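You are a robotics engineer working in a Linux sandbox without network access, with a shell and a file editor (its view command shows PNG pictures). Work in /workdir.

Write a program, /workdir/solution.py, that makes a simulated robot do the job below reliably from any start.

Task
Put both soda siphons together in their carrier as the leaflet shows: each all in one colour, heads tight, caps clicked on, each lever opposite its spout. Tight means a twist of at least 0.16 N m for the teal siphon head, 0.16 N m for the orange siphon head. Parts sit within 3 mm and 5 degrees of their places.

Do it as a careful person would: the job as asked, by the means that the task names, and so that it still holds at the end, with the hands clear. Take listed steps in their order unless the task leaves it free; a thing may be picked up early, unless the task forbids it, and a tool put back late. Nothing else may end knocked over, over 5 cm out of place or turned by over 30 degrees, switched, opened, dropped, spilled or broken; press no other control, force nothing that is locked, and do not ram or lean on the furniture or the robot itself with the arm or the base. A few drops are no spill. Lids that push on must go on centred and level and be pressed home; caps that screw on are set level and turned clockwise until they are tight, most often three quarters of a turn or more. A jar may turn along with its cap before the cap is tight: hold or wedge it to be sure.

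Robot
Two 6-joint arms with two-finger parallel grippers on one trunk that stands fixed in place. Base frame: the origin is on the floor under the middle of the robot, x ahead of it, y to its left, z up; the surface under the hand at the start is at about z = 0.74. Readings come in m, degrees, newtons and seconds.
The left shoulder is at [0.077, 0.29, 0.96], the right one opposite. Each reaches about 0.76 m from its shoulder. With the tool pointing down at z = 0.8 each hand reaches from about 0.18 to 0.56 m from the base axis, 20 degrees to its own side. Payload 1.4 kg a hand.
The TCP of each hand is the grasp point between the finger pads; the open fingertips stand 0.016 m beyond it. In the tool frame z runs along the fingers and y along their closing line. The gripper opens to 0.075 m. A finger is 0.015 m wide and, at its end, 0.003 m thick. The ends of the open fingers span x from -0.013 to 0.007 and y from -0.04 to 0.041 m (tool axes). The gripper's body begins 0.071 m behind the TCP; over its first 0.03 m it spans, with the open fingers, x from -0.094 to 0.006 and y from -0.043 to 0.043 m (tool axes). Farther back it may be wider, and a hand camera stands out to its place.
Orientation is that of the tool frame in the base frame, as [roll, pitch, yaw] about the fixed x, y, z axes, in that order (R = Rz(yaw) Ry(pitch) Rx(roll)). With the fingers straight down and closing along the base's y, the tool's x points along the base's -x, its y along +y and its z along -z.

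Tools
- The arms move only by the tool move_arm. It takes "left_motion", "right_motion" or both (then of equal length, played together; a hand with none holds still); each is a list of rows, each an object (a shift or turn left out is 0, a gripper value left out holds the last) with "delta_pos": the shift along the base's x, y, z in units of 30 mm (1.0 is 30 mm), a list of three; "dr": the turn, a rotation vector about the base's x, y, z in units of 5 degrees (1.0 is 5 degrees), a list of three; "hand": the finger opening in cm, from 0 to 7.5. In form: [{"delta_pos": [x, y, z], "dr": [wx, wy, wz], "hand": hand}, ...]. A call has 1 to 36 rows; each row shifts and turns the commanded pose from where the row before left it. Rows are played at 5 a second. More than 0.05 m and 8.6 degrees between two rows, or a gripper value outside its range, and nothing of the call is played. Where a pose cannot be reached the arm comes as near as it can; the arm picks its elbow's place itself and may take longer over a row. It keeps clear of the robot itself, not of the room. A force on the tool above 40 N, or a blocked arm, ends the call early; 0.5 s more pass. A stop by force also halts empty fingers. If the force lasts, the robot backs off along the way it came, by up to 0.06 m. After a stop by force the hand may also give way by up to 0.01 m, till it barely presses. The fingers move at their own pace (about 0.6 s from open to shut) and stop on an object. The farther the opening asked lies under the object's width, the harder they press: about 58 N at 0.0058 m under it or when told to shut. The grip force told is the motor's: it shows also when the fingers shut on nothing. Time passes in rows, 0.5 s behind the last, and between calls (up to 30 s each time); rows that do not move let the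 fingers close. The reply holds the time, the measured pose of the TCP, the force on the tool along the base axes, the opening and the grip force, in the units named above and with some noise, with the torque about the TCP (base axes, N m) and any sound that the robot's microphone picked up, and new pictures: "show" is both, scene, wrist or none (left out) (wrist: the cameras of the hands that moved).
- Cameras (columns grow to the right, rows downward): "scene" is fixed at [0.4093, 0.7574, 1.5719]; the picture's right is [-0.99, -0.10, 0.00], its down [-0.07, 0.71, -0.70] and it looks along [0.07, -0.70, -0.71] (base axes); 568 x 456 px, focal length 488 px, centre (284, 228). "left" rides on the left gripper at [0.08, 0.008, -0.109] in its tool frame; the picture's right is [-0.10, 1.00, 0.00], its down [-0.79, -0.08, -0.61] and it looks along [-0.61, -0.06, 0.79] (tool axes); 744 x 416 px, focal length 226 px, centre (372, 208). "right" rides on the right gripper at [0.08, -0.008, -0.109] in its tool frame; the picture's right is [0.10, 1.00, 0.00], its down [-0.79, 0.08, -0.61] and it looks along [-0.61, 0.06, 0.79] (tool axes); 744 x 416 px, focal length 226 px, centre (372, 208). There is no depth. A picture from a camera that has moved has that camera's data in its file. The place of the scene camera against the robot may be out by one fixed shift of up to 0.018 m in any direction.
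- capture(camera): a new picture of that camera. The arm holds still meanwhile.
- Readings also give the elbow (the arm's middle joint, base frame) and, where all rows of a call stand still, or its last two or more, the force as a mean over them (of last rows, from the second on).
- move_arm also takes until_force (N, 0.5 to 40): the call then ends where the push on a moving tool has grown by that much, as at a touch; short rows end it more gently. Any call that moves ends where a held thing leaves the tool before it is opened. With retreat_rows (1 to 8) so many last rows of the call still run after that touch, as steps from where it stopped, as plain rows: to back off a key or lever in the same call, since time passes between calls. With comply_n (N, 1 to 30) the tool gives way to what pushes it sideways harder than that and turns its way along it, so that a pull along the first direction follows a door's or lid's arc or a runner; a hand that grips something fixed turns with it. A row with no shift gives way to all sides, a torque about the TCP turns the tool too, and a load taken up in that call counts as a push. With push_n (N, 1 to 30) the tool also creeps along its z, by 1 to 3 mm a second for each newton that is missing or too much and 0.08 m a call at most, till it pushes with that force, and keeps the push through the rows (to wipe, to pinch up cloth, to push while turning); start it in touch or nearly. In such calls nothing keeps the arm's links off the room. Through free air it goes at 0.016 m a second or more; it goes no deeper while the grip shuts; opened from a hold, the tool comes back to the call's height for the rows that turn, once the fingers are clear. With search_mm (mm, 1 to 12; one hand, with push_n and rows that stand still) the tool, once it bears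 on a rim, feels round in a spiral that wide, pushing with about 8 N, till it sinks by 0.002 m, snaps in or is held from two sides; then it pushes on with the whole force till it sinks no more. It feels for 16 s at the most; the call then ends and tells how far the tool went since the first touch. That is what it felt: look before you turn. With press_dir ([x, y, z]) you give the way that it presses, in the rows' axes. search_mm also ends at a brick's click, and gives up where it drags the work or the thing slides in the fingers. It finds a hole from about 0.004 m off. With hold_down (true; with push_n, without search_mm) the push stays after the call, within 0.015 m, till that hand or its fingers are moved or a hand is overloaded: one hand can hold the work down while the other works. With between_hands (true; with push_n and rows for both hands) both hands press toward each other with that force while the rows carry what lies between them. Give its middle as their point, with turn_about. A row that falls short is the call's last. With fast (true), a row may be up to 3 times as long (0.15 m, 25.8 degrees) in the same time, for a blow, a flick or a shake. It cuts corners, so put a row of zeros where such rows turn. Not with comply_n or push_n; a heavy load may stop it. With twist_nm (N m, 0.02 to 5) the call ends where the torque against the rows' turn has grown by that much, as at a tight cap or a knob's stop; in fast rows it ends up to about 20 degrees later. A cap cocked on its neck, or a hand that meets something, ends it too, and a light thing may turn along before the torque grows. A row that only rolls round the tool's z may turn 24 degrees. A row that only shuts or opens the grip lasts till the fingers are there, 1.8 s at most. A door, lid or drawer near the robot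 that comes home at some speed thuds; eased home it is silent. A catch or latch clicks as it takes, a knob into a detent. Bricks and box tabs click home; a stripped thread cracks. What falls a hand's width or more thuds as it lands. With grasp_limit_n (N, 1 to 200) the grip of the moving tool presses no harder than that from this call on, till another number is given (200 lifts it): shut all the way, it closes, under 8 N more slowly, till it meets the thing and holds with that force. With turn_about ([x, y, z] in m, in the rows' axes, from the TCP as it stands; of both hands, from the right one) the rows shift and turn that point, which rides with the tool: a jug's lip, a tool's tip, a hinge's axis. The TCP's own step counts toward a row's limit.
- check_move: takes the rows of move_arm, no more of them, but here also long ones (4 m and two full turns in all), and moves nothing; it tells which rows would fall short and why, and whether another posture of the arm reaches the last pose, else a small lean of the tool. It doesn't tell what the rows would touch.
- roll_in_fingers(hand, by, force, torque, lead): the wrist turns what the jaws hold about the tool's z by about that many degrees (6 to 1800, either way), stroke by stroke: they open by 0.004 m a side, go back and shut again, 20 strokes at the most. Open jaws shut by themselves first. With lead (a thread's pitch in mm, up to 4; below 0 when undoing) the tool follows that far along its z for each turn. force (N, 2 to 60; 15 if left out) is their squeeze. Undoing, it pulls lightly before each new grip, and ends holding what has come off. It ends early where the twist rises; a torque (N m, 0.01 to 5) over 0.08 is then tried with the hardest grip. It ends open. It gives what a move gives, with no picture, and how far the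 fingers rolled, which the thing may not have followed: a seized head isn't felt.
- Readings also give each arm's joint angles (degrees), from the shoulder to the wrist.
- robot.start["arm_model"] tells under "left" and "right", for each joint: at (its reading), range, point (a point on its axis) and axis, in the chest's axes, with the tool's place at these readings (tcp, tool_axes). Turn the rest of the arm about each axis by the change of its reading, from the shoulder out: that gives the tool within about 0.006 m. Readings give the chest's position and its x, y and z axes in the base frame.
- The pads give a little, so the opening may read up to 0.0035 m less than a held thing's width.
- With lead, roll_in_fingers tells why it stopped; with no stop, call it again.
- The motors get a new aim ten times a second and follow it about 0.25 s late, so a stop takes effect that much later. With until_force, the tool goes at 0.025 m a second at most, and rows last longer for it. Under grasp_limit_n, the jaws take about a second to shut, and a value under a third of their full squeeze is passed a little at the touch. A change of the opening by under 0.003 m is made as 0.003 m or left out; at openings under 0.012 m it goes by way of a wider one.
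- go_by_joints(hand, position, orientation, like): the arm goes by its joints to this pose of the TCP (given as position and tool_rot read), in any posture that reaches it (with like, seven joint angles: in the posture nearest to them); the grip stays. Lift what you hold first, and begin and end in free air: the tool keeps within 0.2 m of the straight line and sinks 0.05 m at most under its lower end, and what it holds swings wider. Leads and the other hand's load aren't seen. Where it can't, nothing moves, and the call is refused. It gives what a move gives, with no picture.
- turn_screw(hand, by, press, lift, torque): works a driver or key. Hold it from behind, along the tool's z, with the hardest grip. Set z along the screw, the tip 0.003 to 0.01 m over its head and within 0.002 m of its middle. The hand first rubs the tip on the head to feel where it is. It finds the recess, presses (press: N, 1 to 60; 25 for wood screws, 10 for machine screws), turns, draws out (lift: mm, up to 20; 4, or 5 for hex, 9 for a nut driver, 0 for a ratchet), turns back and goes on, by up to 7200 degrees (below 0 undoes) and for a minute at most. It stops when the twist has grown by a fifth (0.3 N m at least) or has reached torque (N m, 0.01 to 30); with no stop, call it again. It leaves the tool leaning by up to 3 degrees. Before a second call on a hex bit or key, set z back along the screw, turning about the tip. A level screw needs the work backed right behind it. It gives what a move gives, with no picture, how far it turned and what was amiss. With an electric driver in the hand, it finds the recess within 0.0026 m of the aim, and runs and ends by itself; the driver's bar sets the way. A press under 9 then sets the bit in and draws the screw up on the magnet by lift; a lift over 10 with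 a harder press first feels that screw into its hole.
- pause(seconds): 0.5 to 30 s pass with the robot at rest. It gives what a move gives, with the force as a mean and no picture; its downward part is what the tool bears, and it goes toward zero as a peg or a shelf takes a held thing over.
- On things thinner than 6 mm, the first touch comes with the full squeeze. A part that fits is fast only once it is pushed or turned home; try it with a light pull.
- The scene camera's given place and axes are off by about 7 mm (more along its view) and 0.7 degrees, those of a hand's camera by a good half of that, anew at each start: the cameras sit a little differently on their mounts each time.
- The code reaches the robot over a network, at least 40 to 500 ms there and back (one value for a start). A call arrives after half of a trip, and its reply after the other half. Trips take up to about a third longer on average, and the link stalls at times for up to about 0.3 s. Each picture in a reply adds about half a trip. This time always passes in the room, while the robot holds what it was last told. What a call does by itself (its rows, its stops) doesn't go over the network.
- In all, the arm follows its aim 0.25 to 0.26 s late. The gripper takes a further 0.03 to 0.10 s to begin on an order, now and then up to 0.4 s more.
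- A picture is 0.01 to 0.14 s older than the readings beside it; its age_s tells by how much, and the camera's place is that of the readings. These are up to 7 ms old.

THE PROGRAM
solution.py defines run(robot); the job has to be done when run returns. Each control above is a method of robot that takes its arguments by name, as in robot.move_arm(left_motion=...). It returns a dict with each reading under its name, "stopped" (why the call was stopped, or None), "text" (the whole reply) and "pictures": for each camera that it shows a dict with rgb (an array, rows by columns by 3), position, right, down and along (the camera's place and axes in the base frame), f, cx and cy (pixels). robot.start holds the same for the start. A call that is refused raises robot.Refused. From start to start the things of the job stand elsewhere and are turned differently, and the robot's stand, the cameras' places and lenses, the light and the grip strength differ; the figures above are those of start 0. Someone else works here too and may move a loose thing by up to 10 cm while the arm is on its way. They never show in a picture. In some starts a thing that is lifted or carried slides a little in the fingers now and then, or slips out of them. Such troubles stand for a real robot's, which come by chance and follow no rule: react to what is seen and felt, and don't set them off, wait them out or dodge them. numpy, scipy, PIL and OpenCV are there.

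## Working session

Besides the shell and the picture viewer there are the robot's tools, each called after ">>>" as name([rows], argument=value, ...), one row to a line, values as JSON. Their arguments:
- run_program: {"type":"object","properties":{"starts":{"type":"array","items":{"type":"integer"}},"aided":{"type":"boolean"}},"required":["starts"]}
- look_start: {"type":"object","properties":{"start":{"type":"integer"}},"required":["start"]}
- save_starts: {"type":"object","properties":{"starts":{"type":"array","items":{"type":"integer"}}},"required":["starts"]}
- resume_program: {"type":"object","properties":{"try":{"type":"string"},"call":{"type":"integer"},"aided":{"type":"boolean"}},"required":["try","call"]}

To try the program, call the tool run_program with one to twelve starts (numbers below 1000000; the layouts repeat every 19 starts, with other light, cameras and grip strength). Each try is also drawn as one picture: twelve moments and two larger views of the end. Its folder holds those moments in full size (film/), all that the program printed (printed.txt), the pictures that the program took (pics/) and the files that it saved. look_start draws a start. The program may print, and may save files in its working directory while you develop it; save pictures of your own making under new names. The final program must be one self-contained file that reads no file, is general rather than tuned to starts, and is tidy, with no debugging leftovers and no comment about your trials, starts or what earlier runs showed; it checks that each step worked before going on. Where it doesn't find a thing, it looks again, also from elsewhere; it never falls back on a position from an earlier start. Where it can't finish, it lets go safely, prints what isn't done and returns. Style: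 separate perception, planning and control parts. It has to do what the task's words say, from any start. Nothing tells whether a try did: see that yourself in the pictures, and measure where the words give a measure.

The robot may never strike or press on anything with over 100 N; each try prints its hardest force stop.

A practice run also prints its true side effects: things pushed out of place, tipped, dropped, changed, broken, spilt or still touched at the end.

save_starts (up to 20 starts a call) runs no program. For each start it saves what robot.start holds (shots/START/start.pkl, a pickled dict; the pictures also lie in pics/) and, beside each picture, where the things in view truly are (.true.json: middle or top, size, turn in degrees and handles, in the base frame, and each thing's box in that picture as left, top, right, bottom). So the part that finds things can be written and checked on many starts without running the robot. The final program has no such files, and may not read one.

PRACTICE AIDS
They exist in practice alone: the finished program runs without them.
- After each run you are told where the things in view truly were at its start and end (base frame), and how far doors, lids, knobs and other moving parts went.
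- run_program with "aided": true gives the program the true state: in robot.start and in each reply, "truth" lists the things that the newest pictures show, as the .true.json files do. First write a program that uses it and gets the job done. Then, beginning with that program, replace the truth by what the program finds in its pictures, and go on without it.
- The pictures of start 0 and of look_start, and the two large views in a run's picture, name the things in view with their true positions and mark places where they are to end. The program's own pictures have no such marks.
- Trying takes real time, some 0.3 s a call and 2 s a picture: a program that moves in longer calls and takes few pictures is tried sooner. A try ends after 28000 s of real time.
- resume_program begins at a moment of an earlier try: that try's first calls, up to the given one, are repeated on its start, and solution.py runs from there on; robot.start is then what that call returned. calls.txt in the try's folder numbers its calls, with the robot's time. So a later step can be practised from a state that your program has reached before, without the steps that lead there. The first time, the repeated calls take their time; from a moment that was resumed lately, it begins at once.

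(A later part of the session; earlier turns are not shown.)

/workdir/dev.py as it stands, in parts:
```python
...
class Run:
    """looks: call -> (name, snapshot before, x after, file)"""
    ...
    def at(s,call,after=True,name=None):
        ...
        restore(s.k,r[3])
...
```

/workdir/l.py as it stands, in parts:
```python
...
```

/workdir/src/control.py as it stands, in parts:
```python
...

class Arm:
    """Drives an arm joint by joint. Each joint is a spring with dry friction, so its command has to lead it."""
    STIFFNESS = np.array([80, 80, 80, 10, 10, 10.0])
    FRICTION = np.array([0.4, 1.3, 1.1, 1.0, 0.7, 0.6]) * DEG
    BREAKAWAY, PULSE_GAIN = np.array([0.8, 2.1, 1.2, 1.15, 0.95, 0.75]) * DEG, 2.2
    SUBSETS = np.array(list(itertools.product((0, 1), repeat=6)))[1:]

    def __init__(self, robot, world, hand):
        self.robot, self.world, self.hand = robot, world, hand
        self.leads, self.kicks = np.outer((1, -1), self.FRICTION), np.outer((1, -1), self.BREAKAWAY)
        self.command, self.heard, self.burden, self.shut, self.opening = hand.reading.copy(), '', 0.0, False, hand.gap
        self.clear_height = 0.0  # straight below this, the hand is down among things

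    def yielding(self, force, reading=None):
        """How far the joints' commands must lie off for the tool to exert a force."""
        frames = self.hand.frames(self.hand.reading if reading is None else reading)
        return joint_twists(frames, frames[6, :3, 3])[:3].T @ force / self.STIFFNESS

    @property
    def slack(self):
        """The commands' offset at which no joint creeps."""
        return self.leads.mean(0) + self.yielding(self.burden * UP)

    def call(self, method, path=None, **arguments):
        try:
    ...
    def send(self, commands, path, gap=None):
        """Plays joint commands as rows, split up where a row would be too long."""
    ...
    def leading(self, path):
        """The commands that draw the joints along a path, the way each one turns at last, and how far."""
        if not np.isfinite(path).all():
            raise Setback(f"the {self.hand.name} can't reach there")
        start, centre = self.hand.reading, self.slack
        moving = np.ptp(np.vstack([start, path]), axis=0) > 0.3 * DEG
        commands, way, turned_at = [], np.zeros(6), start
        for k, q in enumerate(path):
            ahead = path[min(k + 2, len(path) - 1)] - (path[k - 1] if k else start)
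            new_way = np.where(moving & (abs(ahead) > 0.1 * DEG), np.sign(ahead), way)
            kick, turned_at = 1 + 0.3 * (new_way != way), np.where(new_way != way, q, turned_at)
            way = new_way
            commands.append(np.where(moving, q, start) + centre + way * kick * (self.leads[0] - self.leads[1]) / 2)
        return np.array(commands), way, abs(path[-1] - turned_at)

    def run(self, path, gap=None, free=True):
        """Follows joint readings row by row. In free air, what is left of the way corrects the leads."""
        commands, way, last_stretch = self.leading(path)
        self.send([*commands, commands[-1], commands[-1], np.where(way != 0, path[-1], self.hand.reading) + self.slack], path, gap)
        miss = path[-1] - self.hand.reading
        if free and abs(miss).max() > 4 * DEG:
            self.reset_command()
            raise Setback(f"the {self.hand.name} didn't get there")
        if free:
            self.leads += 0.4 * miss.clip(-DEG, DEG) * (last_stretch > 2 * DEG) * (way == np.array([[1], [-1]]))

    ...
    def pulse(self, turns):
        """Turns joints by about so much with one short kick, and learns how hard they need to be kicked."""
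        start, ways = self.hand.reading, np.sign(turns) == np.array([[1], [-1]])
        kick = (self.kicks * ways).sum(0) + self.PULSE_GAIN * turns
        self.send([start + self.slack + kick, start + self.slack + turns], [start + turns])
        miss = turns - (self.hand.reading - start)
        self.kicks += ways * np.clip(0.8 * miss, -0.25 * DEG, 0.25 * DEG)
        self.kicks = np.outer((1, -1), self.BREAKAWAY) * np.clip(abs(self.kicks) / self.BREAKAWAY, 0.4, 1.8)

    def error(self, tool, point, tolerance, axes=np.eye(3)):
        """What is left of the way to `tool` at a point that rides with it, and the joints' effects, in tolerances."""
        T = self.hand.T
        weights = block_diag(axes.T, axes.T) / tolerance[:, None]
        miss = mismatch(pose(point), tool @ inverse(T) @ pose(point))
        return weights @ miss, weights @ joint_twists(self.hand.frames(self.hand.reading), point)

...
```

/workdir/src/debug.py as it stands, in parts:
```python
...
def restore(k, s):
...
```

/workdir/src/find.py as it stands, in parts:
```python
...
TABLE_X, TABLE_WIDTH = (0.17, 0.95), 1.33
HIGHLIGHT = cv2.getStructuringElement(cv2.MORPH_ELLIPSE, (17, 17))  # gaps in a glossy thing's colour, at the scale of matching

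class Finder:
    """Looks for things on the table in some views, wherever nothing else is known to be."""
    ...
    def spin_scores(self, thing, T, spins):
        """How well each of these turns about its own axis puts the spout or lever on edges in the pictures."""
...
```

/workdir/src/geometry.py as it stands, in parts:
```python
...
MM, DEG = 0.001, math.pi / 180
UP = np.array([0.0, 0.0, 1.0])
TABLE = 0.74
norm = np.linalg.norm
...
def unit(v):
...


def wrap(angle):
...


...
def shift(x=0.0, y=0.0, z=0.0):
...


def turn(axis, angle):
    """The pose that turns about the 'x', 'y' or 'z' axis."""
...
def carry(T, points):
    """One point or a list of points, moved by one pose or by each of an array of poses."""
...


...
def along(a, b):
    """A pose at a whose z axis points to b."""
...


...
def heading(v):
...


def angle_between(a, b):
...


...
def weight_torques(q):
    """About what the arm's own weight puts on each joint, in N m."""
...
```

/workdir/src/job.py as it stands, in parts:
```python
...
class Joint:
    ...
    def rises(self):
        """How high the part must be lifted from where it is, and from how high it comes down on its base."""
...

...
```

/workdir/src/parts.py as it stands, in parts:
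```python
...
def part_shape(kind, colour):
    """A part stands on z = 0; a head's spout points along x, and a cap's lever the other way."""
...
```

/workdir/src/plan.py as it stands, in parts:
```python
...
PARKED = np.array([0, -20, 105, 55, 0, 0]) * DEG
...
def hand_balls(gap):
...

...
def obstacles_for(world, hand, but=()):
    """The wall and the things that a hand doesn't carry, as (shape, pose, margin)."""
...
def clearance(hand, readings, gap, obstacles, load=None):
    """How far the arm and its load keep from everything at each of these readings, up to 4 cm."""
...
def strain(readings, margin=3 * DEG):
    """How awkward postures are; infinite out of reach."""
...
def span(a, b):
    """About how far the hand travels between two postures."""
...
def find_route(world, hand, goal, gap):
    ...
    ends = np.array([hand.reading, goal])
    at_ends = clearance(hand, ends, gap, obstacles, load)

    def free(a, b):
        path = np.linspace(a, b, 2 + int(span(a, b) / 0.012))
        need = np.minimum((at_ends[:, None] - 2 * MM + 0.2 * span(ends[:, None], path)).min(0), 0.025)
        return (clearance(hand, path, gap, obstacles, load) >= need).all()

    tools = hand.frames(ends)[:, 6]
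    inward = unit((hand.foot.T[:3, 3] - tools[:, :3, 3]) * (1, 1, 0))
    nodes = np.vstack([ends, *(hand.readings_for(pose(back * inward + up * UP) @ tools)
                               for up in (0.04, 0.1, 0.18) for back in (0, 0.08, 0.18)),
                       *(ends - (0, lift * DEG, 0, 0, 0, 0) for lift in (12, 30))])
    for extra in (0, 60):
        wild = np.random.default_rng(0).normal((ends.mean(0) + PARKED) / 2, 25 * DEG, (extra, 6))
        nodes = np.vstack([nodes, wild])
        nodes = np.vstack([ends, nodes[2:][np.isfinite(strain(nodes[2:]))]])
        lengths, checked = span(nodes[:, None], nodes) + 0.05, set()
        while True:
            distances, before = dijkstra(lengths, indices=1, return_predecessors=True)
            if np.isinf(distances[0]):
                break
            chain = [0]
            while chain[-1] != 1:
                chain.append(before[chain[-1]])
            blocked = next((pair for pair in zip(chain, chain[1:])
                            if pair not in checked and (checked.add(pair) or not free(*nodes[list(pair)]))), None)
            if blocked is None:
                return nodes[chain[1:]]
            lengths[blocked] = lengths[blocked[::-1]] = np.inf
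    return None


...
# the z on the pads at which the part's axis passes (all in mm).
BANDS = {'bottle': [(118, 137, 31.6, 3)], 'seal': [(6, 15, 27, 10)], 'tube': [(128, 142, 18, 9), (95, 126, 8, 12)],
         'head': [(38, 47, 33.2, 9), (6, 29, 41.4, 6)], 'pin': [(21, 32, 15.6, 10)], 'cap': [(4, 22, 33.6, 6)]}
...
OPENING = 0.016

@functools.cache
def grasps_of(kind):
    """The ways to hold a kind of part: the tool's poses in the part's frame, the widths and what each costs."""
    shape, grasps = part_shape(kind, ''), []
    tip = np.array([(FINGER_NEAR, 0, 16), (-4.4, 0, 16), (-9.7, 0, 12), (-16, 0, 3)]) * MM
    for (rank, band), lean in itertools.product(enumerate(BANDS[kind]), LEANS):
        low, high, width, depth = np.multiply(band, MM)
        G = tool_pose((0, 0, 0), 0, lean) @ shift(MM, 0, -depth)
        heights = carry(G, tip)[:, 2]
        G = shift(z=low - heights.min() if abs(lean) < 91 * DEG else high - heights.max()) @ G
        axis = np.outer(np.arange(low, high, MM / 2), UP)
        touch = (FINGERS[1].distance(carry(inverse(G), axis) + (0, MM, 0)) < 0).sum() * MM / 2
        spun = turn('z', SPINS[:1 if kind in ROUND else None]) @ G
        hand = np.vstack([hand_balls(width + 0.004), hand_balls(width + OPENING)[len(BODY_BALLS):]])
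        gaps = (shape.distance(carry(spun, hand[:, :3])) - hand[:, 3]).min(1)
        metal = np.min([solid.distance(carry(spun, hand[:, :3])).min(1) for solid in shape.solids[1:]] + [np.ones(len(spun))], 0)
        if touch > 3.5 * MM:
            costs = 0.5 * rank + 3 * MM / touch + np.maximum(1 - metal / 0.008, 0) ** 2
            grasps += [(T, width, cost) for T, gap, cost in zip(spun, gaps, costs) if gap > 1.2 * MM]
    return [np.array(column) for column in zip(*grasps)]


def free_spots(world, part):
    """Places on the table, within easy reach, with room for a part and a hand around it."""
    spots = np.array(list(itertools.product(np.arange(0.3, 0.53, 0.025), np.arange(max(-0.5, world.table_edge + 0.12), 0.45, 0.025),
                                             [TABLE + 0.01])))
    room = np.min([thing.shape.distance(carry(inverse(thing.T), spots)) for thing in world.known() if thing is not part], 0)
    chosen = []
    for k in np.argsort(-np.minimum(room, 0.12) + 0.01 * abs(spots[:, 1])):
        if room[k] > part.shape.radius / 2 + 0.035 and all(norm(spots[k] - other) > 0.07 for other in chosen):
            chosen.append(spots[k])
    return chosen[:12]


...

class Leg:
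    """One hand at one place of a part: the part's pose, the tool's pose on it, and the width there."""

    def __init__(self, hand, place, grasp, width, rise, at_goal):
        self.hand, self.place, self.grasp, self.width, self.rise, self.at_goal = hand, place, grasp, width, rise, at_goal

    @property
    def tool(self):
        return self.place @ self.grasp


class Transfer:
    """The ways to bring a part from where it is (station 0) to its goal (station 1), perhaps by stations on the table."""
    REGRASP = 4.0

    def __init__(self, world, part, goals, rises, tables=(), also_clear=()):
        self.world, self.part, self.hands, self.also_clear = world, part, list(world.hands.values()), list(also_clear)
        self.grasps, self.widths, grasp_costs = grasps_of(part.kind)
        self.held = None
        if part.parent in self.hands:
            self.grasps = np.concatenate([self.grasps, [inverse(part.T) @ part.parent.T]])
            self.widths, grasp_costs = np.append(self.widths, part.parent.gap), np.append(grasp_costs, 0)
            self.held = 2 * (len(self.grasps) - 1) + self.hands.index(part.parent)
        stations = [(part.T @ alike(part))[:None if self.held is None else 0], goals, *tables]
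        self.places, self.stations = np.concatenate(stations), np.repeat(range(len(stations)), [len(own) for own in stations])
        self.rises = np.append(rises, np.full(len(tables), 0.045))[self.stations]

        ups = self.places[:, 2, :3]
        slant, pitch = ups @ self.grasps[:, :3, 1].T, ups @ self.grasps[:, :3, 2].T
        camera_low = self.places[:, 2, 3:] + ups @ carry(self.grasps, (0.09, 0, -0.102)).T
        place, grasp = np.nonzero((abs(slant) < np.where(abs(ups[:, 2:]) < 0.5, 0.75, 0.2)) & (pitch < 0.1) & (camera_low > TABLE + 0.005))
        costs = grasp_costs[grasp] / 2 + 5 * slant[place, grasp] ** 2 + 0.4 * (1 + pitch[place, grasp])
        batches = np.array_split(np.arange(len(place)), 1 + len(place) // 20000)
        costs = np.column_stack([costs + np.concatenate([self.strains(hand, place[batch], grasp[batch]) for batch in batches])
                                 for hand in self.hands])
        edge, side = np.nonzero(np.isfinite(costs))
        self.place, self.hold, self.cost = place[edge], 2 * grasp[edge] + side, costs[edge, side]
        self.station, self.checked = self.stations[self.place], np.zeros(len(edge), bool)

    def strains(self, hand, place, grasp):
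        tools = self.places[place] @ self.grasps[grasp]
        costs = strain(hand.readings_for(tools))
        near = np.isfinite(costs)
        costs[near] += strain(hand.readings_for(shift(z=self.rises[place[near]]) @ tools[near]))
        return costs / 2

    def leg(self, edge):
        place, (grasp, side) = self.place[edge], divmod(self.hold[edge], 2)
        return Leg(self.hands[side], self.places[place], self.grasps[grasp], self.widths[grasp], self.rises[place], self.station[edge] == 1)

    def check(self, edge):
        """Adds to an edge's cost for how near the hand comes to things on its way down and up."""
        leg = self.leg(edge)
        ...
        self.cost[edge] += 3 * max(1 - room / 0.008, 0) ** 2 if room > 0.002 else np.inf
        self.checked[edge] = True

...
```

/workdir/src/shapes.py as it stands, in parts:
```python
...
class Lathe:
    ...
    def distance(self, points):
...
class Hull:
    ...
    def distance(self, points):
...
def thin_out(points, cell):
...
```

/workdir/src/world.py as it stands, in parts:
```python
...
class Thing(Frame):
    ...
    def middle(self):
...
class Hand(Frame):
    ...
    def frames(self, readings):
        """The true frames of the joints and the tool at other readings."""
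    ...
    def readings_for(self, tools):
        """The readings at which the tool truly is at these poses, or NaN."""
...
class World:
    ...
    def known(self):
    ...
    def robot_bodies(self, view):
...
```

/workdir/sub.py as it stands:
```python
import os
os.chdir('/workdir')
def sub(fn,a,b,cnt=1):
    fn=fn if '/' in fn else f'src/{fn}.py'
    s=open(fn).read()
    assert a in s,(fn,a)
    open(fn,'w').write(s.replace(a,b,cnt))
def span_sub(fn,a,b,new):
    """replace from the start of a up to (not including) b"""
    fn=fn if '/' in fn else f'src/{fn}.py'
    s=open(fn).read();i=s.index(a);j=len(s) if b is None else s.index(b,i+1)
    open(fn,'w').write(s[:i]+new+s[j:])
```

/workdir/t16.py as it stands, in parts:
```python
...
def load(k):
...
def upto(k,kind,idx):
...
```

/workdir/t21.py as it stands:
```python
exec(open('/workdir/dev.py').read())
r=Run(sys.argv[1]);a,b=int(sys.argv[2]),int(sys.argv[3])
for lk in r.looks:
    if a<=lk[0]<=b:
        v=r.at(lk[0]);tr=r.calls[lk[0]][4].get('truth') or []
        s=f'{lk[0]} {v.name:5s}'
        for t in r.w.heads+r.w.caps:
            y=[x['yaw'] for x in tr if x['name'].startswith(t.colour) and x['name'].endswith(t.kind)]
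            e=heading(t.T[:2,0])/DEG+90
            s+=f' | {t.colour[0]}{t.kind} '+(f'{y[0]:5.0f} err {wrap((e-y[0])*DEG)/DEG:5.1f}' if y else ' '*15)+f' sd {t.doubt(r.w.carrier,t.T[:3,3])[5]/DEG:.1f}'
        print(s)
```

```bash
cd /workdir && cp -r src old/src_026 && python3 - <<'EOF'
from sub import *
span_sub('control','class Arm:','    def yielding','''class Arm:
    """Drives an arm joint by joint. Each joint is a spring with dry friction, so its command has to lead it."""
    STIFFNESS = np.array([80, 80, 80, 10, 10, 10.0])
    FRICTION = np.array([[0.45, 0.47, 0.2, 0.58, 0.64, 0.68], [0, 0.11, 0.14, 0.41, 0.65, 0]]) * DEG  # unloaded, and for each N m
    BREAKAWAY, KICK_GAIN = np.array([1.1, 1.1, 0.85, 0.75, 0.75, 0.7]), np.array([2.4, 1.8, 2.4, 2.4, 2.4, 2.4])
    WAYS, SUBSETS = np.array([[1], [-1]]), np.array(list(itertools.product((0, 1), repeat=6)))[1:]

    def __init__(self, robot, world, hand):
        self.robot, self.world, self.hand = robot, world, hand
        self.leads, self.kicks = self.WAYS * np.ones(6), self.WAYS * self.BREAKAWAY  # for both ways, in units of the friction
        self.command, self.heard, self.burden, self.shut, self.opening = hand.reading.copy(), '', 0.0, False, hand.gap
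        self.clear_height = 0.0  # straight below this, the hand is down among things

    def friction(self, reading):
        return self.FRICTION[0] + self.FRICTION[1] * abs(weight_torques(reading))

''')
sub('control',"return self.leads.mean(0) + self.yielding(self.burden * UP)","return self.leads.mean(0) * self.friction(self.hand.reading) + self.yielding(self.burden * UP)")
sub('control',"""        start, centre = self.hand.reading, self.slack
""","""        start = self.hand.reading
""")
sub('control',"""            commands.append(np.where(moving, q, start) + centre + way * kick * (self.leads[0] - self.leads[1]) / 2)
""","""            lead = self.leads.mean(0) + way * kick * (self.leads[0] - self.leads[1]) / 2
            commands.append(np.where(moving, q, start) + lead * self.friction(q) + self.yielding(self.burden * UP, q))
""")
sub('control',"self.leads += 0.4 * miss.clip(-DEG, DEG) * (last_stretch > 2 * DEG) * (way == np.array([[1], [-1]]))",
 "self.leads += 0.25 * (miss / self.friction(path[-1])).clip(-0.6, 0.6) * (last_stretch > 2 * DEG) * (way == self.WAYS)")
span_sub('control',"        start, ways = self.hand.reading, np.sign(turns)","    def error",'''        start, ways, friction = self.hand.reading, np.sign(turns) == self.WAYS, self.friction(self.hand.reading)

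        def strength(turned):
            return np.sign(turns) * self.KICK_GAIN * np.sqrt(np.maximum(turned * np.sign(turns), 0) / friction)

        kick = friction * ((self.kicks * ways).sum(0) + strength(turns))
        self.send([start + self.slack + kick, start + self.slack + turns], [start + turns])
        self.kicks = self.kicks + ways * np.clip(0.4 * (strength(turns) - strength(self.hand.reading - start)), -0.15, 0.15)
        self.kicks = self.WAYS * np.clip(self.WAYS * self.kicks, self.BREAKAWAY - 0.5, self.BREAKAWAY + 0.8)

''')
# routes
span_sub('plan',"    def free(a, b):","    tools = hand.frames(ends)","""    def free(a, b, ample):
        path = np.linspace(a, b, 2 + int(span(a, b) / 0.012))
        need = np.minimum((at_ends[:, None] - 2 * MM + 8 * ample * span(ends[:, None], path)).min(0), ample)
        return (clearance(hand, path, gap, obstacles, load) >= need).all()

""")
span_sub('plan',"    for extra in (0, 60):","        nodes = np.vstack([ends, nodes[2:]","""    chance, centres = np.random.default_rng(0), np.vstack([ends, (ends.mean(0) + PARKED) / 2])
    for extra, ample in ((0, 0.025), (25, 0.025), (10, 0.012)):
        nodes = np.vstack([nodes, chance.normal(np.repeat(centres, extra, 0), 18 * DEG)])
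""")
sub('plan',"not free(*nodes[list(pair)])","not free(*nodes[list(pair)], ample)")
sub('plan',"'seal': [(6, 15, 27, 10)], 'tube': [(128, 142, 18, 9)","'seal': [(7.5, 15, 27, 10)], 'tube': [(131, 142, 18, 9)")
sub('find',"(17, 17))","(27, 27))")
EOF
python3 t29.py | tail -5 | head -2 | cut -c1-200; cat reg.py
```

```text
[  0. -20. 105.  55.   0.   0.] [[ 0.54  0.71  1.44 -0.02  0.42  0.28]
 [ 0.   -0.35  1.83  0.96  0.    0.  ]]
"""replay logged looks through track: reg.py run..."""
exec(open('/workdir/dev.py').read())
tot=[];t0=time.time()
for name in sys.argv[1:]:
    r=Run(name);w=r.w;miss=[];n=0
    for L in r.looks:
        v=r.at(L[0],False,L[2]);n+=1
        for t in w.things: t.missed=False
        s=w.track(v)
        miss+=[f'{L[0]}{L[2][0]}:{t.colour[0]}{t.kind}' for t in w.known() if t.missed]
        tot+=[(x.coloured,x.edged,norm(w.belief.x[t.slot][:3]-L[4][t.slot][:3])/MM) for t,x in s.items() if x.telling]
    print(name,n,'missed',len(miss),*miss)
tot=np.array(tot);print(len(tot),'mean',tot.mean(0),'p10',np.percentile(tot,10,0),f'{time.time()-t0:.0f}s')
```

```bash
cd /workdir && python3 - <<'EOF'
from sub import *
sub('plan','''def free_spots(world, part):''','''@functools.cache
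def pinches_of(kind):
    """Makeshift grasps, in the same form: the fingertips pinch any two spots of the skin that are about opposite."""
    shape = part_shape(kind, '')
    spots = thin_out(shape.skin, shape.radius / 12)
    normals = unit(np.column_stack([shape.distance(spots + step) - shape.distance(spots - step) for step in np.eye(3) * 1.5 * MM]))
    chords = spots[:, None] - spots
    square = (unit(chords) * normals[:, None]).sum(2)
    square, widths = np.minimum(square, square.T), norm(chords, axis=2)
    i, j = np.nonzero((square > 0.88) & (widths > 4 * MM) & (widths < 0.062))
    i, j = np.array([i, j])[:, np.argsort(-square[i, j])]
    unlike = np.unique(np.hstack([(spots[i] + spots[j]) * 3 / shape.radius, unit(chords[i, j]) * 4]).round(), axis=0, return_index=True)[1]
    i, j = i[unlike], j[unlike]
    middles, leans = (spots[i] + spots[j]) / 2, np.arange(0, 360, 5) * DEG
    frames = np.array([along(middle, spot) for middle, spot in zip(middles, spots[i])]) @ turn('x', math.pi / 2)
    costs = 10 * (1 - square[i, j]) + norm(middles - shape.solids[0].skin.mean(0), axis=1) / shape.radius
    grasps = frames[:, None] @ turn('y', leans) @ shift(MM, 0, -0.011)
    return grasps.reshape(-1, 4, 4), np.repeat(widths[i, j], len(leans)), np.repeat(costs, len(leans))


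def free_spots(world, part):''')
span_sub('plan','class Leg:','class Transfer:','''class Leg:
    """One hand at one place of a part: the part's pose, the tool's pose on it, and the width there."""

    def __init__(self, hand, place, grasp, width, rise, at_goal=False, makeshift=False):
        self.hand, self.place, self.grasp, self.width, self.rise = hand, place, grasp, width, rise
        self.at_goal, self.makeshift = at_goal, makeshift

    @property
    def tool(self):
        return self.place @ self.grasp

    def crowding(self, world, part, also_clear):
        """A cost for how near the hand comes to things on its way down and up."""
        readings = self.hand.readings_for(shift(z=np.linspace(0.004, self.rise, 5)) @ self.tool)
        obstacles = [*obstacles_for(world, self.hand, [part]), *also_clear, (part.shape, self.place, -MM if self.makeshift else -3 * MM)]
        room = min(clearance(self.hand, readings, self.width + OPENING, obstacles))
        return 3 * max(1 - room / 0.008, 0) ** 2 if room > 0.002 else math.inf


def awkwardness(hand, tools, rises):
    """The mean strain at tool poses and so high above them."""
    costs = strain(hand.readings_for(tools))
    near = np.isfinite(costs)
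    costs[near] += strain(hand.readings_for(shift(z=np.broadcast_to(rises, len(tools))[near]) @ tools[near]))
    return costs / 2


def makeshift_leg(world, part, also_clear=(), rise=0.045):
    """Any way to get hold of a part that lies too awkwardly for a proper grasp, or None."""
    grasps, widths, costs = pinches_of(part.kind)
    ups = (part.T[2] @ grasps)[:, None]
    skin = hand_balls(0.0)[::3]
    lowest = (ups[..., :3] @ skin[:, :3].T - skin[:, 3]).min(2)[:, 0] + ups[:, 0, 3]
    fit = np.nonzero((ups[:, 0, 2] < 0) & (lowest > TABLE))[0]
    hands, options = list(world.hands.values()), []
    totals = np.array([awkwardness(hand, part.T @ grasps[fit], rise) + costs[fit] + 3 * ups[fit, 0, 1] ** 2 for hand in hands])
    for side, k in np.array(np.unravel_index(np.argsort(totals, None), totals.shape)).T[:min(4000, np.isfinite(totals).sum())]:
        leg = Leg(hands[side], part.T, grasps[fit[k]], widths[fit[k]], rise, makeshift=True)
        if part.shape.distance(carry(leg.grasp, hand_balls(leg.width + 3 * MM)[:, :3])).min() > 0:
            options.append((totals[side, k] + leg.crowding(world, part, also_clear), leg))
            if totals[side, k] > min(cost for cost, _ in options):
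                break
    cost, leg = min(options, key=lambda option: option[0], default=(math.inf, None))
    return leg if cost < math.inf else None


''')
span_sub('plan',"        place, grasp = np.nonzero((abs(slant)","        edge, side = np.nonzero","""        level = (abs(slant) < np.where(abs(ups[:, 2:]) < 0.5, 0.75, 0.2)) | (np.arange(len(self.grasps)) >= len(grasps_of(part.kind)[0]))
        place, grasp = np.nonzero(level & (pitch < 0.1) & (camera_low > TABLE + 0.005))
        costs = grasp_costs[grasp] / 2 + 5 * slant[place, grasp] ** 2 + 0.4 * (1 + pitch[place, grasp])
        batches = [(place[batch], grasp[batch]) for batch in np.array_split(np.arange(len(place)), 1 + len(place) // 20000)]
        costs = np.column_stack([costs + np.concatenate([awkwardness(hand, self.places[p] @ self.grasps[g], self.rises[p]) for p, g in batches])
                                 for hand in self.hands])
""")
span_sub('plan',"    def strains(self","    def leg(self","")
span_sub('plan','''        """Adds to an edge's cost''',"        self.checked[edge] = True","        self.cost[edge] += self.leg(edge).crowding(self.world, self.part, self.also_clear)\n")
EOF
cat > t31.py <<'EOF'
exec(open('/workdir/t16.py').read().split("if __name__")[0])
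def tell(w,part,tag):
    t0=time.time();leg=makeshift_leg(w,part);s=f'{tag} {part.name} {np.round(part.middle[:2],3)} n={len(pinches_of(part.kind)[0])} {time.time()-t0:.1f}s '
    if leg is None: print(s,'NONE');return
    T=leg.tool;c=carry(leg.grasp,(-MM,0,0.011))
    print(s,leg.hand.side,f'tilt {angle_between(T[:3,2],-UP)/DEG:.0f} slant {math.degrees(math.asin(T[2,1])):.0f} w {leg.width/MM:.0f} at',np.round(c/MM),'dir',leg.grasp[:3,1],'q',np.round(leg.hand.readings_for(T)/DEG),'crowd %.1f'%leg.crowding(w,part,()))
    return leg
if __name__=='__main__':
  for k,kind,i in ((3,'head',1),(8,'head',1),(13,'head',1),(14,'cap',1),(18,'pin',0),(18,'pin',1),(10,'head',0)):
    w,part,goals,rise=upto(k,kind,i);tell(w,part,k)
  w=load(18);[tell(w,p,'18 early') for p in w.pins]
  for run,c,name in (('026_start29',133,'seal'),('026_start31',445,'orange head')):
    r=Run(run);s=[x for x in r.R if x[1]=='step' and x[0]>=c][0];restore(r.k,s[3])
    for p in r.w.things:
        if name in p.name and p.parent is None: tell(r.w,p,run)
EOF
python3 t31.py
```

```text
3 orange head [ 0.78 -0.18] n=202032 1.6s  NONE
8 orange head [ 0.64 -0.01] n=202032 0.9s  right tilt 54 slant -16 w 41 at [-0.  4. 13.] dir [0.99 0.06 0.13] q [18. 73. 48. 18. 40. 58.] crowd 0.2
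13 orange head [ 0.73 -0.19] n=202032 0.8s  right tilt 50 slant 16 w 41 at [-0.  4. 23.] dir [-0.99 -0.06  0.13] q [  8.  80.  35.  16.   2. -20.] crowd 0.2
14 orange cap [ 0.76 -0.51] n=102240 0.3s  NONE
18 brass pin [ 0.71 -0.13] n=27792 0.3s  NONE
18 brass pin [ 0.57 -0.34] n=27792 0.1s  right tilt 20 slant 0 w 15 at [ 1. -0. 26.] dir [-0. -1.  0.] q [ -3.  60.  59.  50. -17. -58.] crowd 0.0
10 teal head [ 0.76 -0.34] n=202032 1.0s  right tilt 58 slant -12 w 41 at [-2.  3. 28.] dir [-0.84 -0.53 -0.13] q [-6. 76. 47.  1. 20. 28.] crowd 0.2
18 early brass pin [ 0.71 -0.13] n=27792 0.5s  right tilt 36 slant 35 w 18 at [ 0. -1. 27.] dir [0.8  0.15 0.58] q [  13.   75.   42.   27.   -5. -103.] crowd 0.9
18 early brass pin [ 0.57 -0.34] n=27792 0.1s  right tilt 20 slant 0 w 15 at [ 1. -0. 26.] dir [-0. -1.  0.] q [ -3.  60.  59.  50. -17. -58.] crowd 0.0
026_start29 red seal [0.46 0.22] n=34416 0.1s  left tilt 0 slant 0 w 27 at [-0. -0. 11.] dir [-0.71  0.71  0.  ] q [-7. 48. 88. 44. -0. 52.] crowd 0.0
026_start29 red seal [0.67 0.05] n=34416 0.4s  NONE
026_start31 orange head [ 0.7  -0.29] n=202032 1.0s  right tilt 44 slant 3 w 41 at [-1.  1. 26.] dir [0.9  0.43 0.  ] q [-4. 68. 54. 15. 14. 11.] crowd 0.0
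```

```bash
cd /workdir && cat > t32.py <<'EOF'
exec(open('/workdir/t31.py').read().split("if __name__")[0])
def why2(w,part,margin=3*DEG):
    grasps,widths,costs=pinches_of(part.kind);tools=part.T@grasps;res=[]
    print(part.name,'axis',part.T[:3,2],'x',part.T[:3,0],'at',part.T[:3,3], 'foot',w.hands['right'].foot.T[:3,3])
    for hand in w.hands.values():
        R=hand.readings_for(tools);ok=np.isfinite(strain(R,margin))&(tools[:,2,2]<0.1)
        low=(tools[ok][:,2,:3]@hand_balls(0.03)[:,:3].T).min(1)+tools[ok][:,2,3]-TABLE
        print(' ',hand.side,ok.sum(),'above table',(low>-0.005).sum())
        for k in np.nonzero(ok)[0][np.argsort(-low)[:400]]:
            c={t.name:clearance(hand,R[[k]],widths[k]+0.012,[(t.shape,t.T,0)])[0] for t in w.known() if t is not part and norm(t.middle-part.middle)<0.45}
            c['room']=clearance(hand,R[[k]],widths[k]+0.012,[])[0]-1e-6;c['self']=part.shape.distance(carry(grasps[k],hand_balls(widths[k]+3*MM)[:,:3])).min()+0.004
            m=min(c,key=c.get);T=tools[k]
            res.append((c[m],m,f'{hand.side} tilt {angle_between(T[:3,2],-UP)/DEG:.0f} slant {math.degrees(math.asin(T[2,1])):.0f} w {widths[k]/MM:.0f} at {np.round(carry(grasps[k],(-MM,0,0.011))/MM)} h {(T[2,3]-TABLE)/MM:.0f} q {np.round(R[k]/DEG)}'))
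    for c,m,s in sorted(res,key=lambda r:-r[0])[:4]: print(f'    {c/MM:.1f} {m} {s}')
if __name__=='__main__':
  for k,kind,i in ((3,'head',1),(14,'cap',1)):
    w,part,goals,rise=upto(k,kind,i);why2(w,part,1*DEG)
  r=Run('026_start29');s=[x for x in r.R if x[1]=='step' and x[0]>=133][0];restore(r.k,s[3]);why2(r.w,[p for p in r.w.seals if p.T[0,3]>0.6][0])
  print(r.w.carrier.T[:3,3],r.w.leaflet.T[:3,3])
  print({k:v for k,v in r.R[0][2]['arm_model']['right'][3].items()} if isinstance(r.R[0][2]['arm_model']['right'],list) else r.R[0][2]['arm_model']['right'])
EOF
python3 t32.py | cut -c1-900
```

```text
Traceback (most recent call last):
  File "/workdir/t32.py", line 1, in <module>
    exec(open('/workdir/t31.py').read().split("if __name__")[0])
    ~~~~^^^^^^^^^^^^^^^^^^^^^^^^^^^^^^^^^^^^^^^^^^^^^^^^^^^^^^^^
  File "<string>", line 1
    exec(open('/workdir/t16.py').read().split("
                                              ^
SyntaxError: unterminated string literal (detected at line 1)
```

```bash
cd /workdir && sed -i "1s#.*#exec(open('/workdir/t16.py').read().split('if __na'+'me__')[0])#" t31.py && sed -i "1s#.*#exec(open('/workdir/t31.py').read().split('if __na'+'me__')[0])#" t32.py && python3 t32.py | cut -c1-1000
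```

```text
orange head axis [0.63 0.78 0.  ] x [-0.73  0.59 -0.34] at [ 0.77 -0.21  0.76] foot [ 0.06 -0.3   0.96]
  left 0 above table 0
  right 6005 above table 1397
    3.4 self right tilt 46 slant 45 w 38 at [4. 8. 8.] h 35 q [   9.   83.   31.   21.  -15. -116.]
    3.4 self right tilt 47 slant 45 w 38 at [4. 8. 8.] h 35 q [   8.   81.   39.   14.  -10. -115.]
    3.4 self right tilt 48 slant 45 w 38 at [4. 8. 8.] h 35 q [   6.   80.   43.    9.   -4. -114.]
    3.4 self right tilt 50 slant 45 w 38 at [4. 8. 8.] h 35 q [   5.   80.   45.    5.    1. -113.]
orange cap axis [0. 0. 1.] x [-0.59 -0.81  0.  ] at [ 0.75 -0.52  0.74] foot [ 0.06 -0.3   0.96]
  left 0 above table 0
  right 2197 above table 153
    -7.0 room right tilt 60 slant 0 w 32 at [ 2. -5. 22.] h 27 q [-18.  83.  35.   1.  -0.  -0.]
    -7.1 room right tilt 60 slant -24 w 34 at [-1. -0. 18.] h 23 q [-17.  85.  33.   1.   5.  30.]
    -9.5 room right tilt 66 slant 66 w 30 at [  1. -11.  14.] h 18 q [ -13.   82.   54.  -17.  -33. -107.]
    -9.6 room right tilt 65 slant -65 w 30 at [10. -5. 14.] h 18 q [-20.  80.  58. -22.  19.  99.]
red seal axis [ 0.  0. -1.] x [-1. -0. -0.] at [0.67 0.05 0.75] foot [ 0.07 -0.3   0.96]
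  left 2067 above table 49
  right 1283 above table 3
    -2.3 wood carrier left tilt 55 slant 0 w 17 at [ 0. -0.  2.] h 18 q [-16.  74.  52.   6. -31. -24.]
    -2.7 wood carrier left tilt 50 slant 0 w 17 at [0. 0. 2.] h 19 q [-17.  77.  41.  18. -28. -26.]
    -2.9 wood carrier left tilt 55 slant 0 w 17 at [2. 2. 2.] h 18 q [-19.  68.  66.  -7. -14.  -9.]
    -4.0 wood carrier left tilt 50 slant 0 w 17 at [2. 2. 2.] h 19 q [-20.  70.  58.   4. -13. -10.]
[ 0.6  -0.08  0.74] [0.7  0.03 0.74]
{'at': [13.2, 9.36, 0.0, 95.69, 74.94, 89.4, 13.08], 'range': [[-148.0, 173.0], [-88.0, 118.0], [0.0, 0.0], [2.0, 175.0], [-88.0, 88.0], [2.0, 178.0], [-118.0, 118.0]], 'point': [[0.06, -0.3, -0.0409], [0.0795, -0.2954, 0.0], [0.0795, -0.2954, 0.0], [0.1213, -0.2856, 0.2605], [0.3668, -0.228, 0.2548], [0.4052, -0.219, 0.1808], [0.3667, -0.2277, 0.1455]], 'axis': [[0.0, 0.0, 1.0], [-0.2284, 0.9736, 0.0], [0.0, 0.0, 0.0], [-0.2284, 0.9736, 0.0], [-0.2284, 0.9736, 0.0], [-0.9736, -0.2284, -0.0001], [-0.0023, 0.0102, -0.9999]], 'slides': [False, False, False, False, False, False, False], 'tcp': [0.3224, -0.2264, 0.0146], 'tool_axes': [[-1.0, -0.0022, 0.0023], [-0.0021, 0.9999, 0.0102], [-0.0023, 0.0102, -0.9999]]}
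```

```bash
cd /workdir && cat > t33.py <<'EOF'
exec(open('/workdir/dev.py').read())
sp=np.arange(-180,180,3.);res=[]
for name in sys.argv[1:]:
  r=Run(name)
  for lk in r.looks:
    if lk[0]<300: continue
    v=r.at(lk[0]);tr=r.calls[lk[0]][4].get('truth') or []
    v.robot_bodies=r.w.robot_bodies(v);v.T=v.camera.T
    for t in r.w.heads+r.w.caps:
        y=[x['yaw'] for x in tr if x['name'].startswith(t.colour) and x['name'].endswith(t.kind)]
        if not y or t.parent is None or t.T[2,2]<0.95 or t.T[2,3]<0.88 or v.name=='scene': continue
        d=v.T[:3,3]-t.middle
        if norm(d)>0.32 or (t.kind=='head' and lk[0]%2): continue
        T=t.T@turn('z',(y[0]-90)*DEG-heading(t.T[:2,0]))
        sc=Finder(r.w,[v]).spin_scores(t,T,sp*DEG)
        res.append((t.kind,name,lk[0],v.name,math.degrees(math.asin(d[2]/norm(d))),heading(T[:3,:3].T@d)/DEG,sp[sc.argmax()],sc[abs(sp)<4].max(),sc[abs(sp)>14].max(),wrap(heading(t.T[:2,0])-(y[0]-90)*DEG)/DEG))
for kind in('head','cap'):
    for lo,hi in((-90,0),(0,25),(25,90)):
        R=[x for x in res if x[0]==kind and lo<=x[4]<hi]
        if R: print(kind,lo,hi,len(R),'ok',sum(abs(x[6])<4 for x in R),'true',np.percentile([x[7] for x in R],[10,50]),'false',np.percentile([x[8] for x in R],[50,90]))
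for x in res:
    if x[0]=='cap': print(x[1][-2:],x[2],x[3],np.round(x[4:]))
EOF
python3 t33.py 026_start20 026_start26
```

```text
head -90 0 108 ok 39 true [ 0.   22.44] false [18.76 43.19]
head 0 25 20 ok 15 true [33.87 56.1 ] false [12.39 48.89]
head 25 90 48 ok 33 true [ 0.   52.12] false [ 9.14 20.57]
cap -90 0 5 ok 0 true [0. 0.] false [0. 0.]
cap 0 25 26 ok 8 true [0.   7.28] false [ 9.82 21.73]
cap 25 90 4 ok 4 true [ 6.93 14.54] false [ 8.93 10.06]
20 764 left [ 15.  -3. 123.   2.   7.  -0.]
20 766 left [16. -2. 87.  3. 19. -0.]
20 774 left [16. -3. 78.  3. 18. -0.]
20 782 left [17. -3. 48.  3. 10. -0.]
20 785 left [31. -2. -3.  9.  9. -0.]
20 789 left [ -31.   53. -180.    0.    0.    0.]
20 791 left [ -37.   53. -180.    0.    0.    0.]
20 796 left [ -31.   53. -180.    0.    0.    0.]
20 798 left [ 19.  41. -18.  21.  27.   0.]
20 798 left [ 8. -2. 87.  0. 21. -1.]
20 800 left [ 11.  41. -12.  25.  24.   0.]
20 800 left [  8.  -2. -45.   0.   1.  -1.]
20 806 left [10. 42.  0. 21. 17. -0.]
20 806 left [  8.  -3. -45.   0.   1.  -2.]
20 817 left [ 6. 42.  0. 19. 10. -1.]
20 817 left [  9.  -3. -45.   0.   1.  -2.]
20 820 left [ 17.  42. -27.  21.  22.  -1.]
20 820 left [22. -3. 30.  4. 10. -1.]
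26 770 right [13. 45. -6. 12.  0. -3.]
26 772 right [ 8. 44.  0. 11.  0. -3.]
26 781 right [ 9. 44.  3. 12.  7. -3.]
26 792 right [11. 44.  0. 12.  5. -2.]
26 795 right [25. 46.  3. 20. 15.  0.]
26 804 right [ -25.   87. -180.    0.    0.   -0.]
26 817 right [ -26.   87. -180.    0.    0.   -0.]
26 843 right [29. 28.  0. 22.  9. -0.]
26 843 right [ 20. -11.  54.   2.   9.   0.]
26 845 right [22. 28.  0. 22. 10. -1.]
26 845 right [ 19. -10. -27.   3.   4.   1.]
26 853 right [21. 28.  0. 25. 19. -0.]
26 853 right [ 19. -11.  54.   3.   9.  -0.]
26 863 right [ 18.  28. -27.  14.  22.  -0.]
26 863 right [ 20. -10. -57.   3.   6.   0.]
26 866 right [29. 28.  0. 20. 10. -0.]
26 866 right [ 32. -11.   0.   6.   3.   0.]
```

```bash
cd /workdir && python3 t21.py 026_start26 755 870 | cut -c1-11,76-150 | awk '{k=$0; sub(/^[0-9]+ [a-z]+ +/,"",k); if (k!=p) print; p=k}'; python3 l.py 026_start26 755 870 150 'take|set_down|watching|fingers|SETB|line_up'
```

```text
755 right |cap  -109 err  -0.0 sd 0.1 | ocap    30 err   0.5 sd 0.1
761 right |cap  -109 err  -0.1 sd 1.5 | ocap    30 err   0.5 sd 0.1
763 right |cap  -109 err  -0.2 sd 0.4 | ocap    30 err   0.5 sd 0.1
767 right |cap  -109 err  -1.0 sd 4.0 | ocap    30 err   0.5 sd 0.1
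770 right |cap   -89 err  -3.2 sd 1.9 | ocap    30 err   0.5 sd 1.5
772 right |cap   -86 err  -3.3 sd 0.6 | ocap    30 err   0.5 sd 0.3
773 scene |cap   -86 err  -3.3 sd 0.5 | ocap    30 err   0.5 sd 0.2
781 right |cap   -88 err  -2.7 sd 0.5 | ocap    30 err   0.5 sd 0.2
782 scene |cap   -88 err  -2.7 sd 0.4 | ocap    30 err   0.5 sd 0.2
792 right |cap   -88 err  -2.5 sd 0.5 | ocap    30 err   0.5 sd 0.1
795 right |cap   -88 err   0.1 sd 2.0 | ocap    30 err   0.5 sd 0.1
796 scene |cap   -88 err   0.1 sd 0.6 | ocap    30 err   0.5 sd 0.1
798 right |cap   -88 err   0.4 sd 0.5 | ocap    29 err   1.5 sd 1.5
800 scene |cap   -88 err  -0.2 sd 0.5 | ocap    29 err   1.5 sd 1.5
801 left  |cap   -88 err  -0.3 sd 0.4 | ocap    29 err   1.5 sd 1.5
804 right |cap   -88 err  -0.3 sd 0.4 | ocap    29 err   0.0 sd 1.5
806 right |cap   -88 err  -0.3 sd 0.4 | ocap    29 err  -0.0 sd 0.2
817 right |cap   -88 err  -0.3 sd 0.4 | ocap    29 err   2.0 sd 4.0
819 right |cap   -88 err  -0.1 sd 0.4 | ocap    28 err   2.2 sd 0.3
821 right |cap   -88 err  -0.1 sd 0.4 | ocap    28 err   3.4 sd 0.4
825 right |cap   -88 err  -0.1 sd 0.4 | ocap    28 err  -0.0 sd 3.0
828 right |cap   -88 err  -0.1 sd 0.4 | ocap    28 err  -0.6 sd 1.5
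831 right |cap   -88 err   0.7 sd 0.4 | ocap    28 err  -0.6 sd 0.4
841 right |cap   -88 err   0.8 sd 0.5 | ocap    28 err   0.5 sd 4.0
843 right |cap   -88 err  -0.5 sd 0.5 | ocap   -91 err   0.4 sd 1.8
845 right |cap   -88 err  -0.6 sd 0.3 | ocap   -93 err   0.8 sd 0.7
846 scene |cap   -88 err  -0.5 sd 0.2 | ocap   -93 err   0.9 sd 0.6
853 right |cap   -88 err  -0.4 sd 0.2 | ocap   -92 err  -0.2 sd 0.6
854 scene |cap   -88 err  -0.4 sd 0.2 | ocap   -92 err  -0.2 sd 0.5
863 right |cap   -88 err  -0.4 sd 0.2 | ocap   -93 err   0.3 sd 0.5
866 right |cap   -88 err  -0.4 sd 0.2 | ocap   -93 err   0.3 sd 2.0
867 scene |cap   -88 err  -0.4 sd 0.1 | ocap   -93 err   0.3 sd 0.4
756 fingers (0.0304,) 30.7
759 take teal cap right lean 45 at [0.62 -0.37 0.74] q [-13. 56. 83. 2. 27. 31.]
765 fingers (0, 25) 32.9
770 watching False from [-355.45 315.5 148.36]
770 line_up right q [26. 35. 60. 39. 16. 15.]
789 fingers (0, 50) 32.6
793 fingers (0.0486,) 48.5
796 take orange cap right lean 38 at [0.65 -0.48 0.74] q [-13. 69. 52. 24. -18. -24.]
798 SETBACK the orange cap isn't where it was
802 take orange cap right lean 45 at [0.67 -0.39 0.74] q [-3. 67. 59. 16. -28. -32.]
815 fingers (0, 25) 32.9
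817 set_down orange cap right lean 49 at [0.35 -0.15 0.74] q [46. 34. 124. 24. -47. -93.]
823 fingers (0.0489,) 48.8
825 take orange cap right lean 38 at [0.35 -0.15 0.74] q [15. 31. 124. 23. 38. 89.]
839 fingers (0, 25) 32.9
843 watching False from [-354.89 441.04 148.38]
843 line_up right q [23. 36. 54. 59. -20. -32.]
860 fingers (0, 50) 32.6
864 fingers (0.0486,) 48.5
```

```bash
cd /workdir && python3 v.py 026_start26 z:teal_cap:0:50:0:380 4 767 770 772 795 && cp v/a.png v/b.png && python3 v.py 026_start26 z:orange_cap:0:50:0:380 4 817 819 821 825 && python3 -c "
from PIL import Image
a,b=Image.open('v/b.png'),Image.open('v/a.png');M=Image.new('RGB',(a.width,a.height+b.height));M.paste(a,(0,0));M.paste(b,(0,a.height));M.save('v/a.png')"
```

```text
(no output)
```

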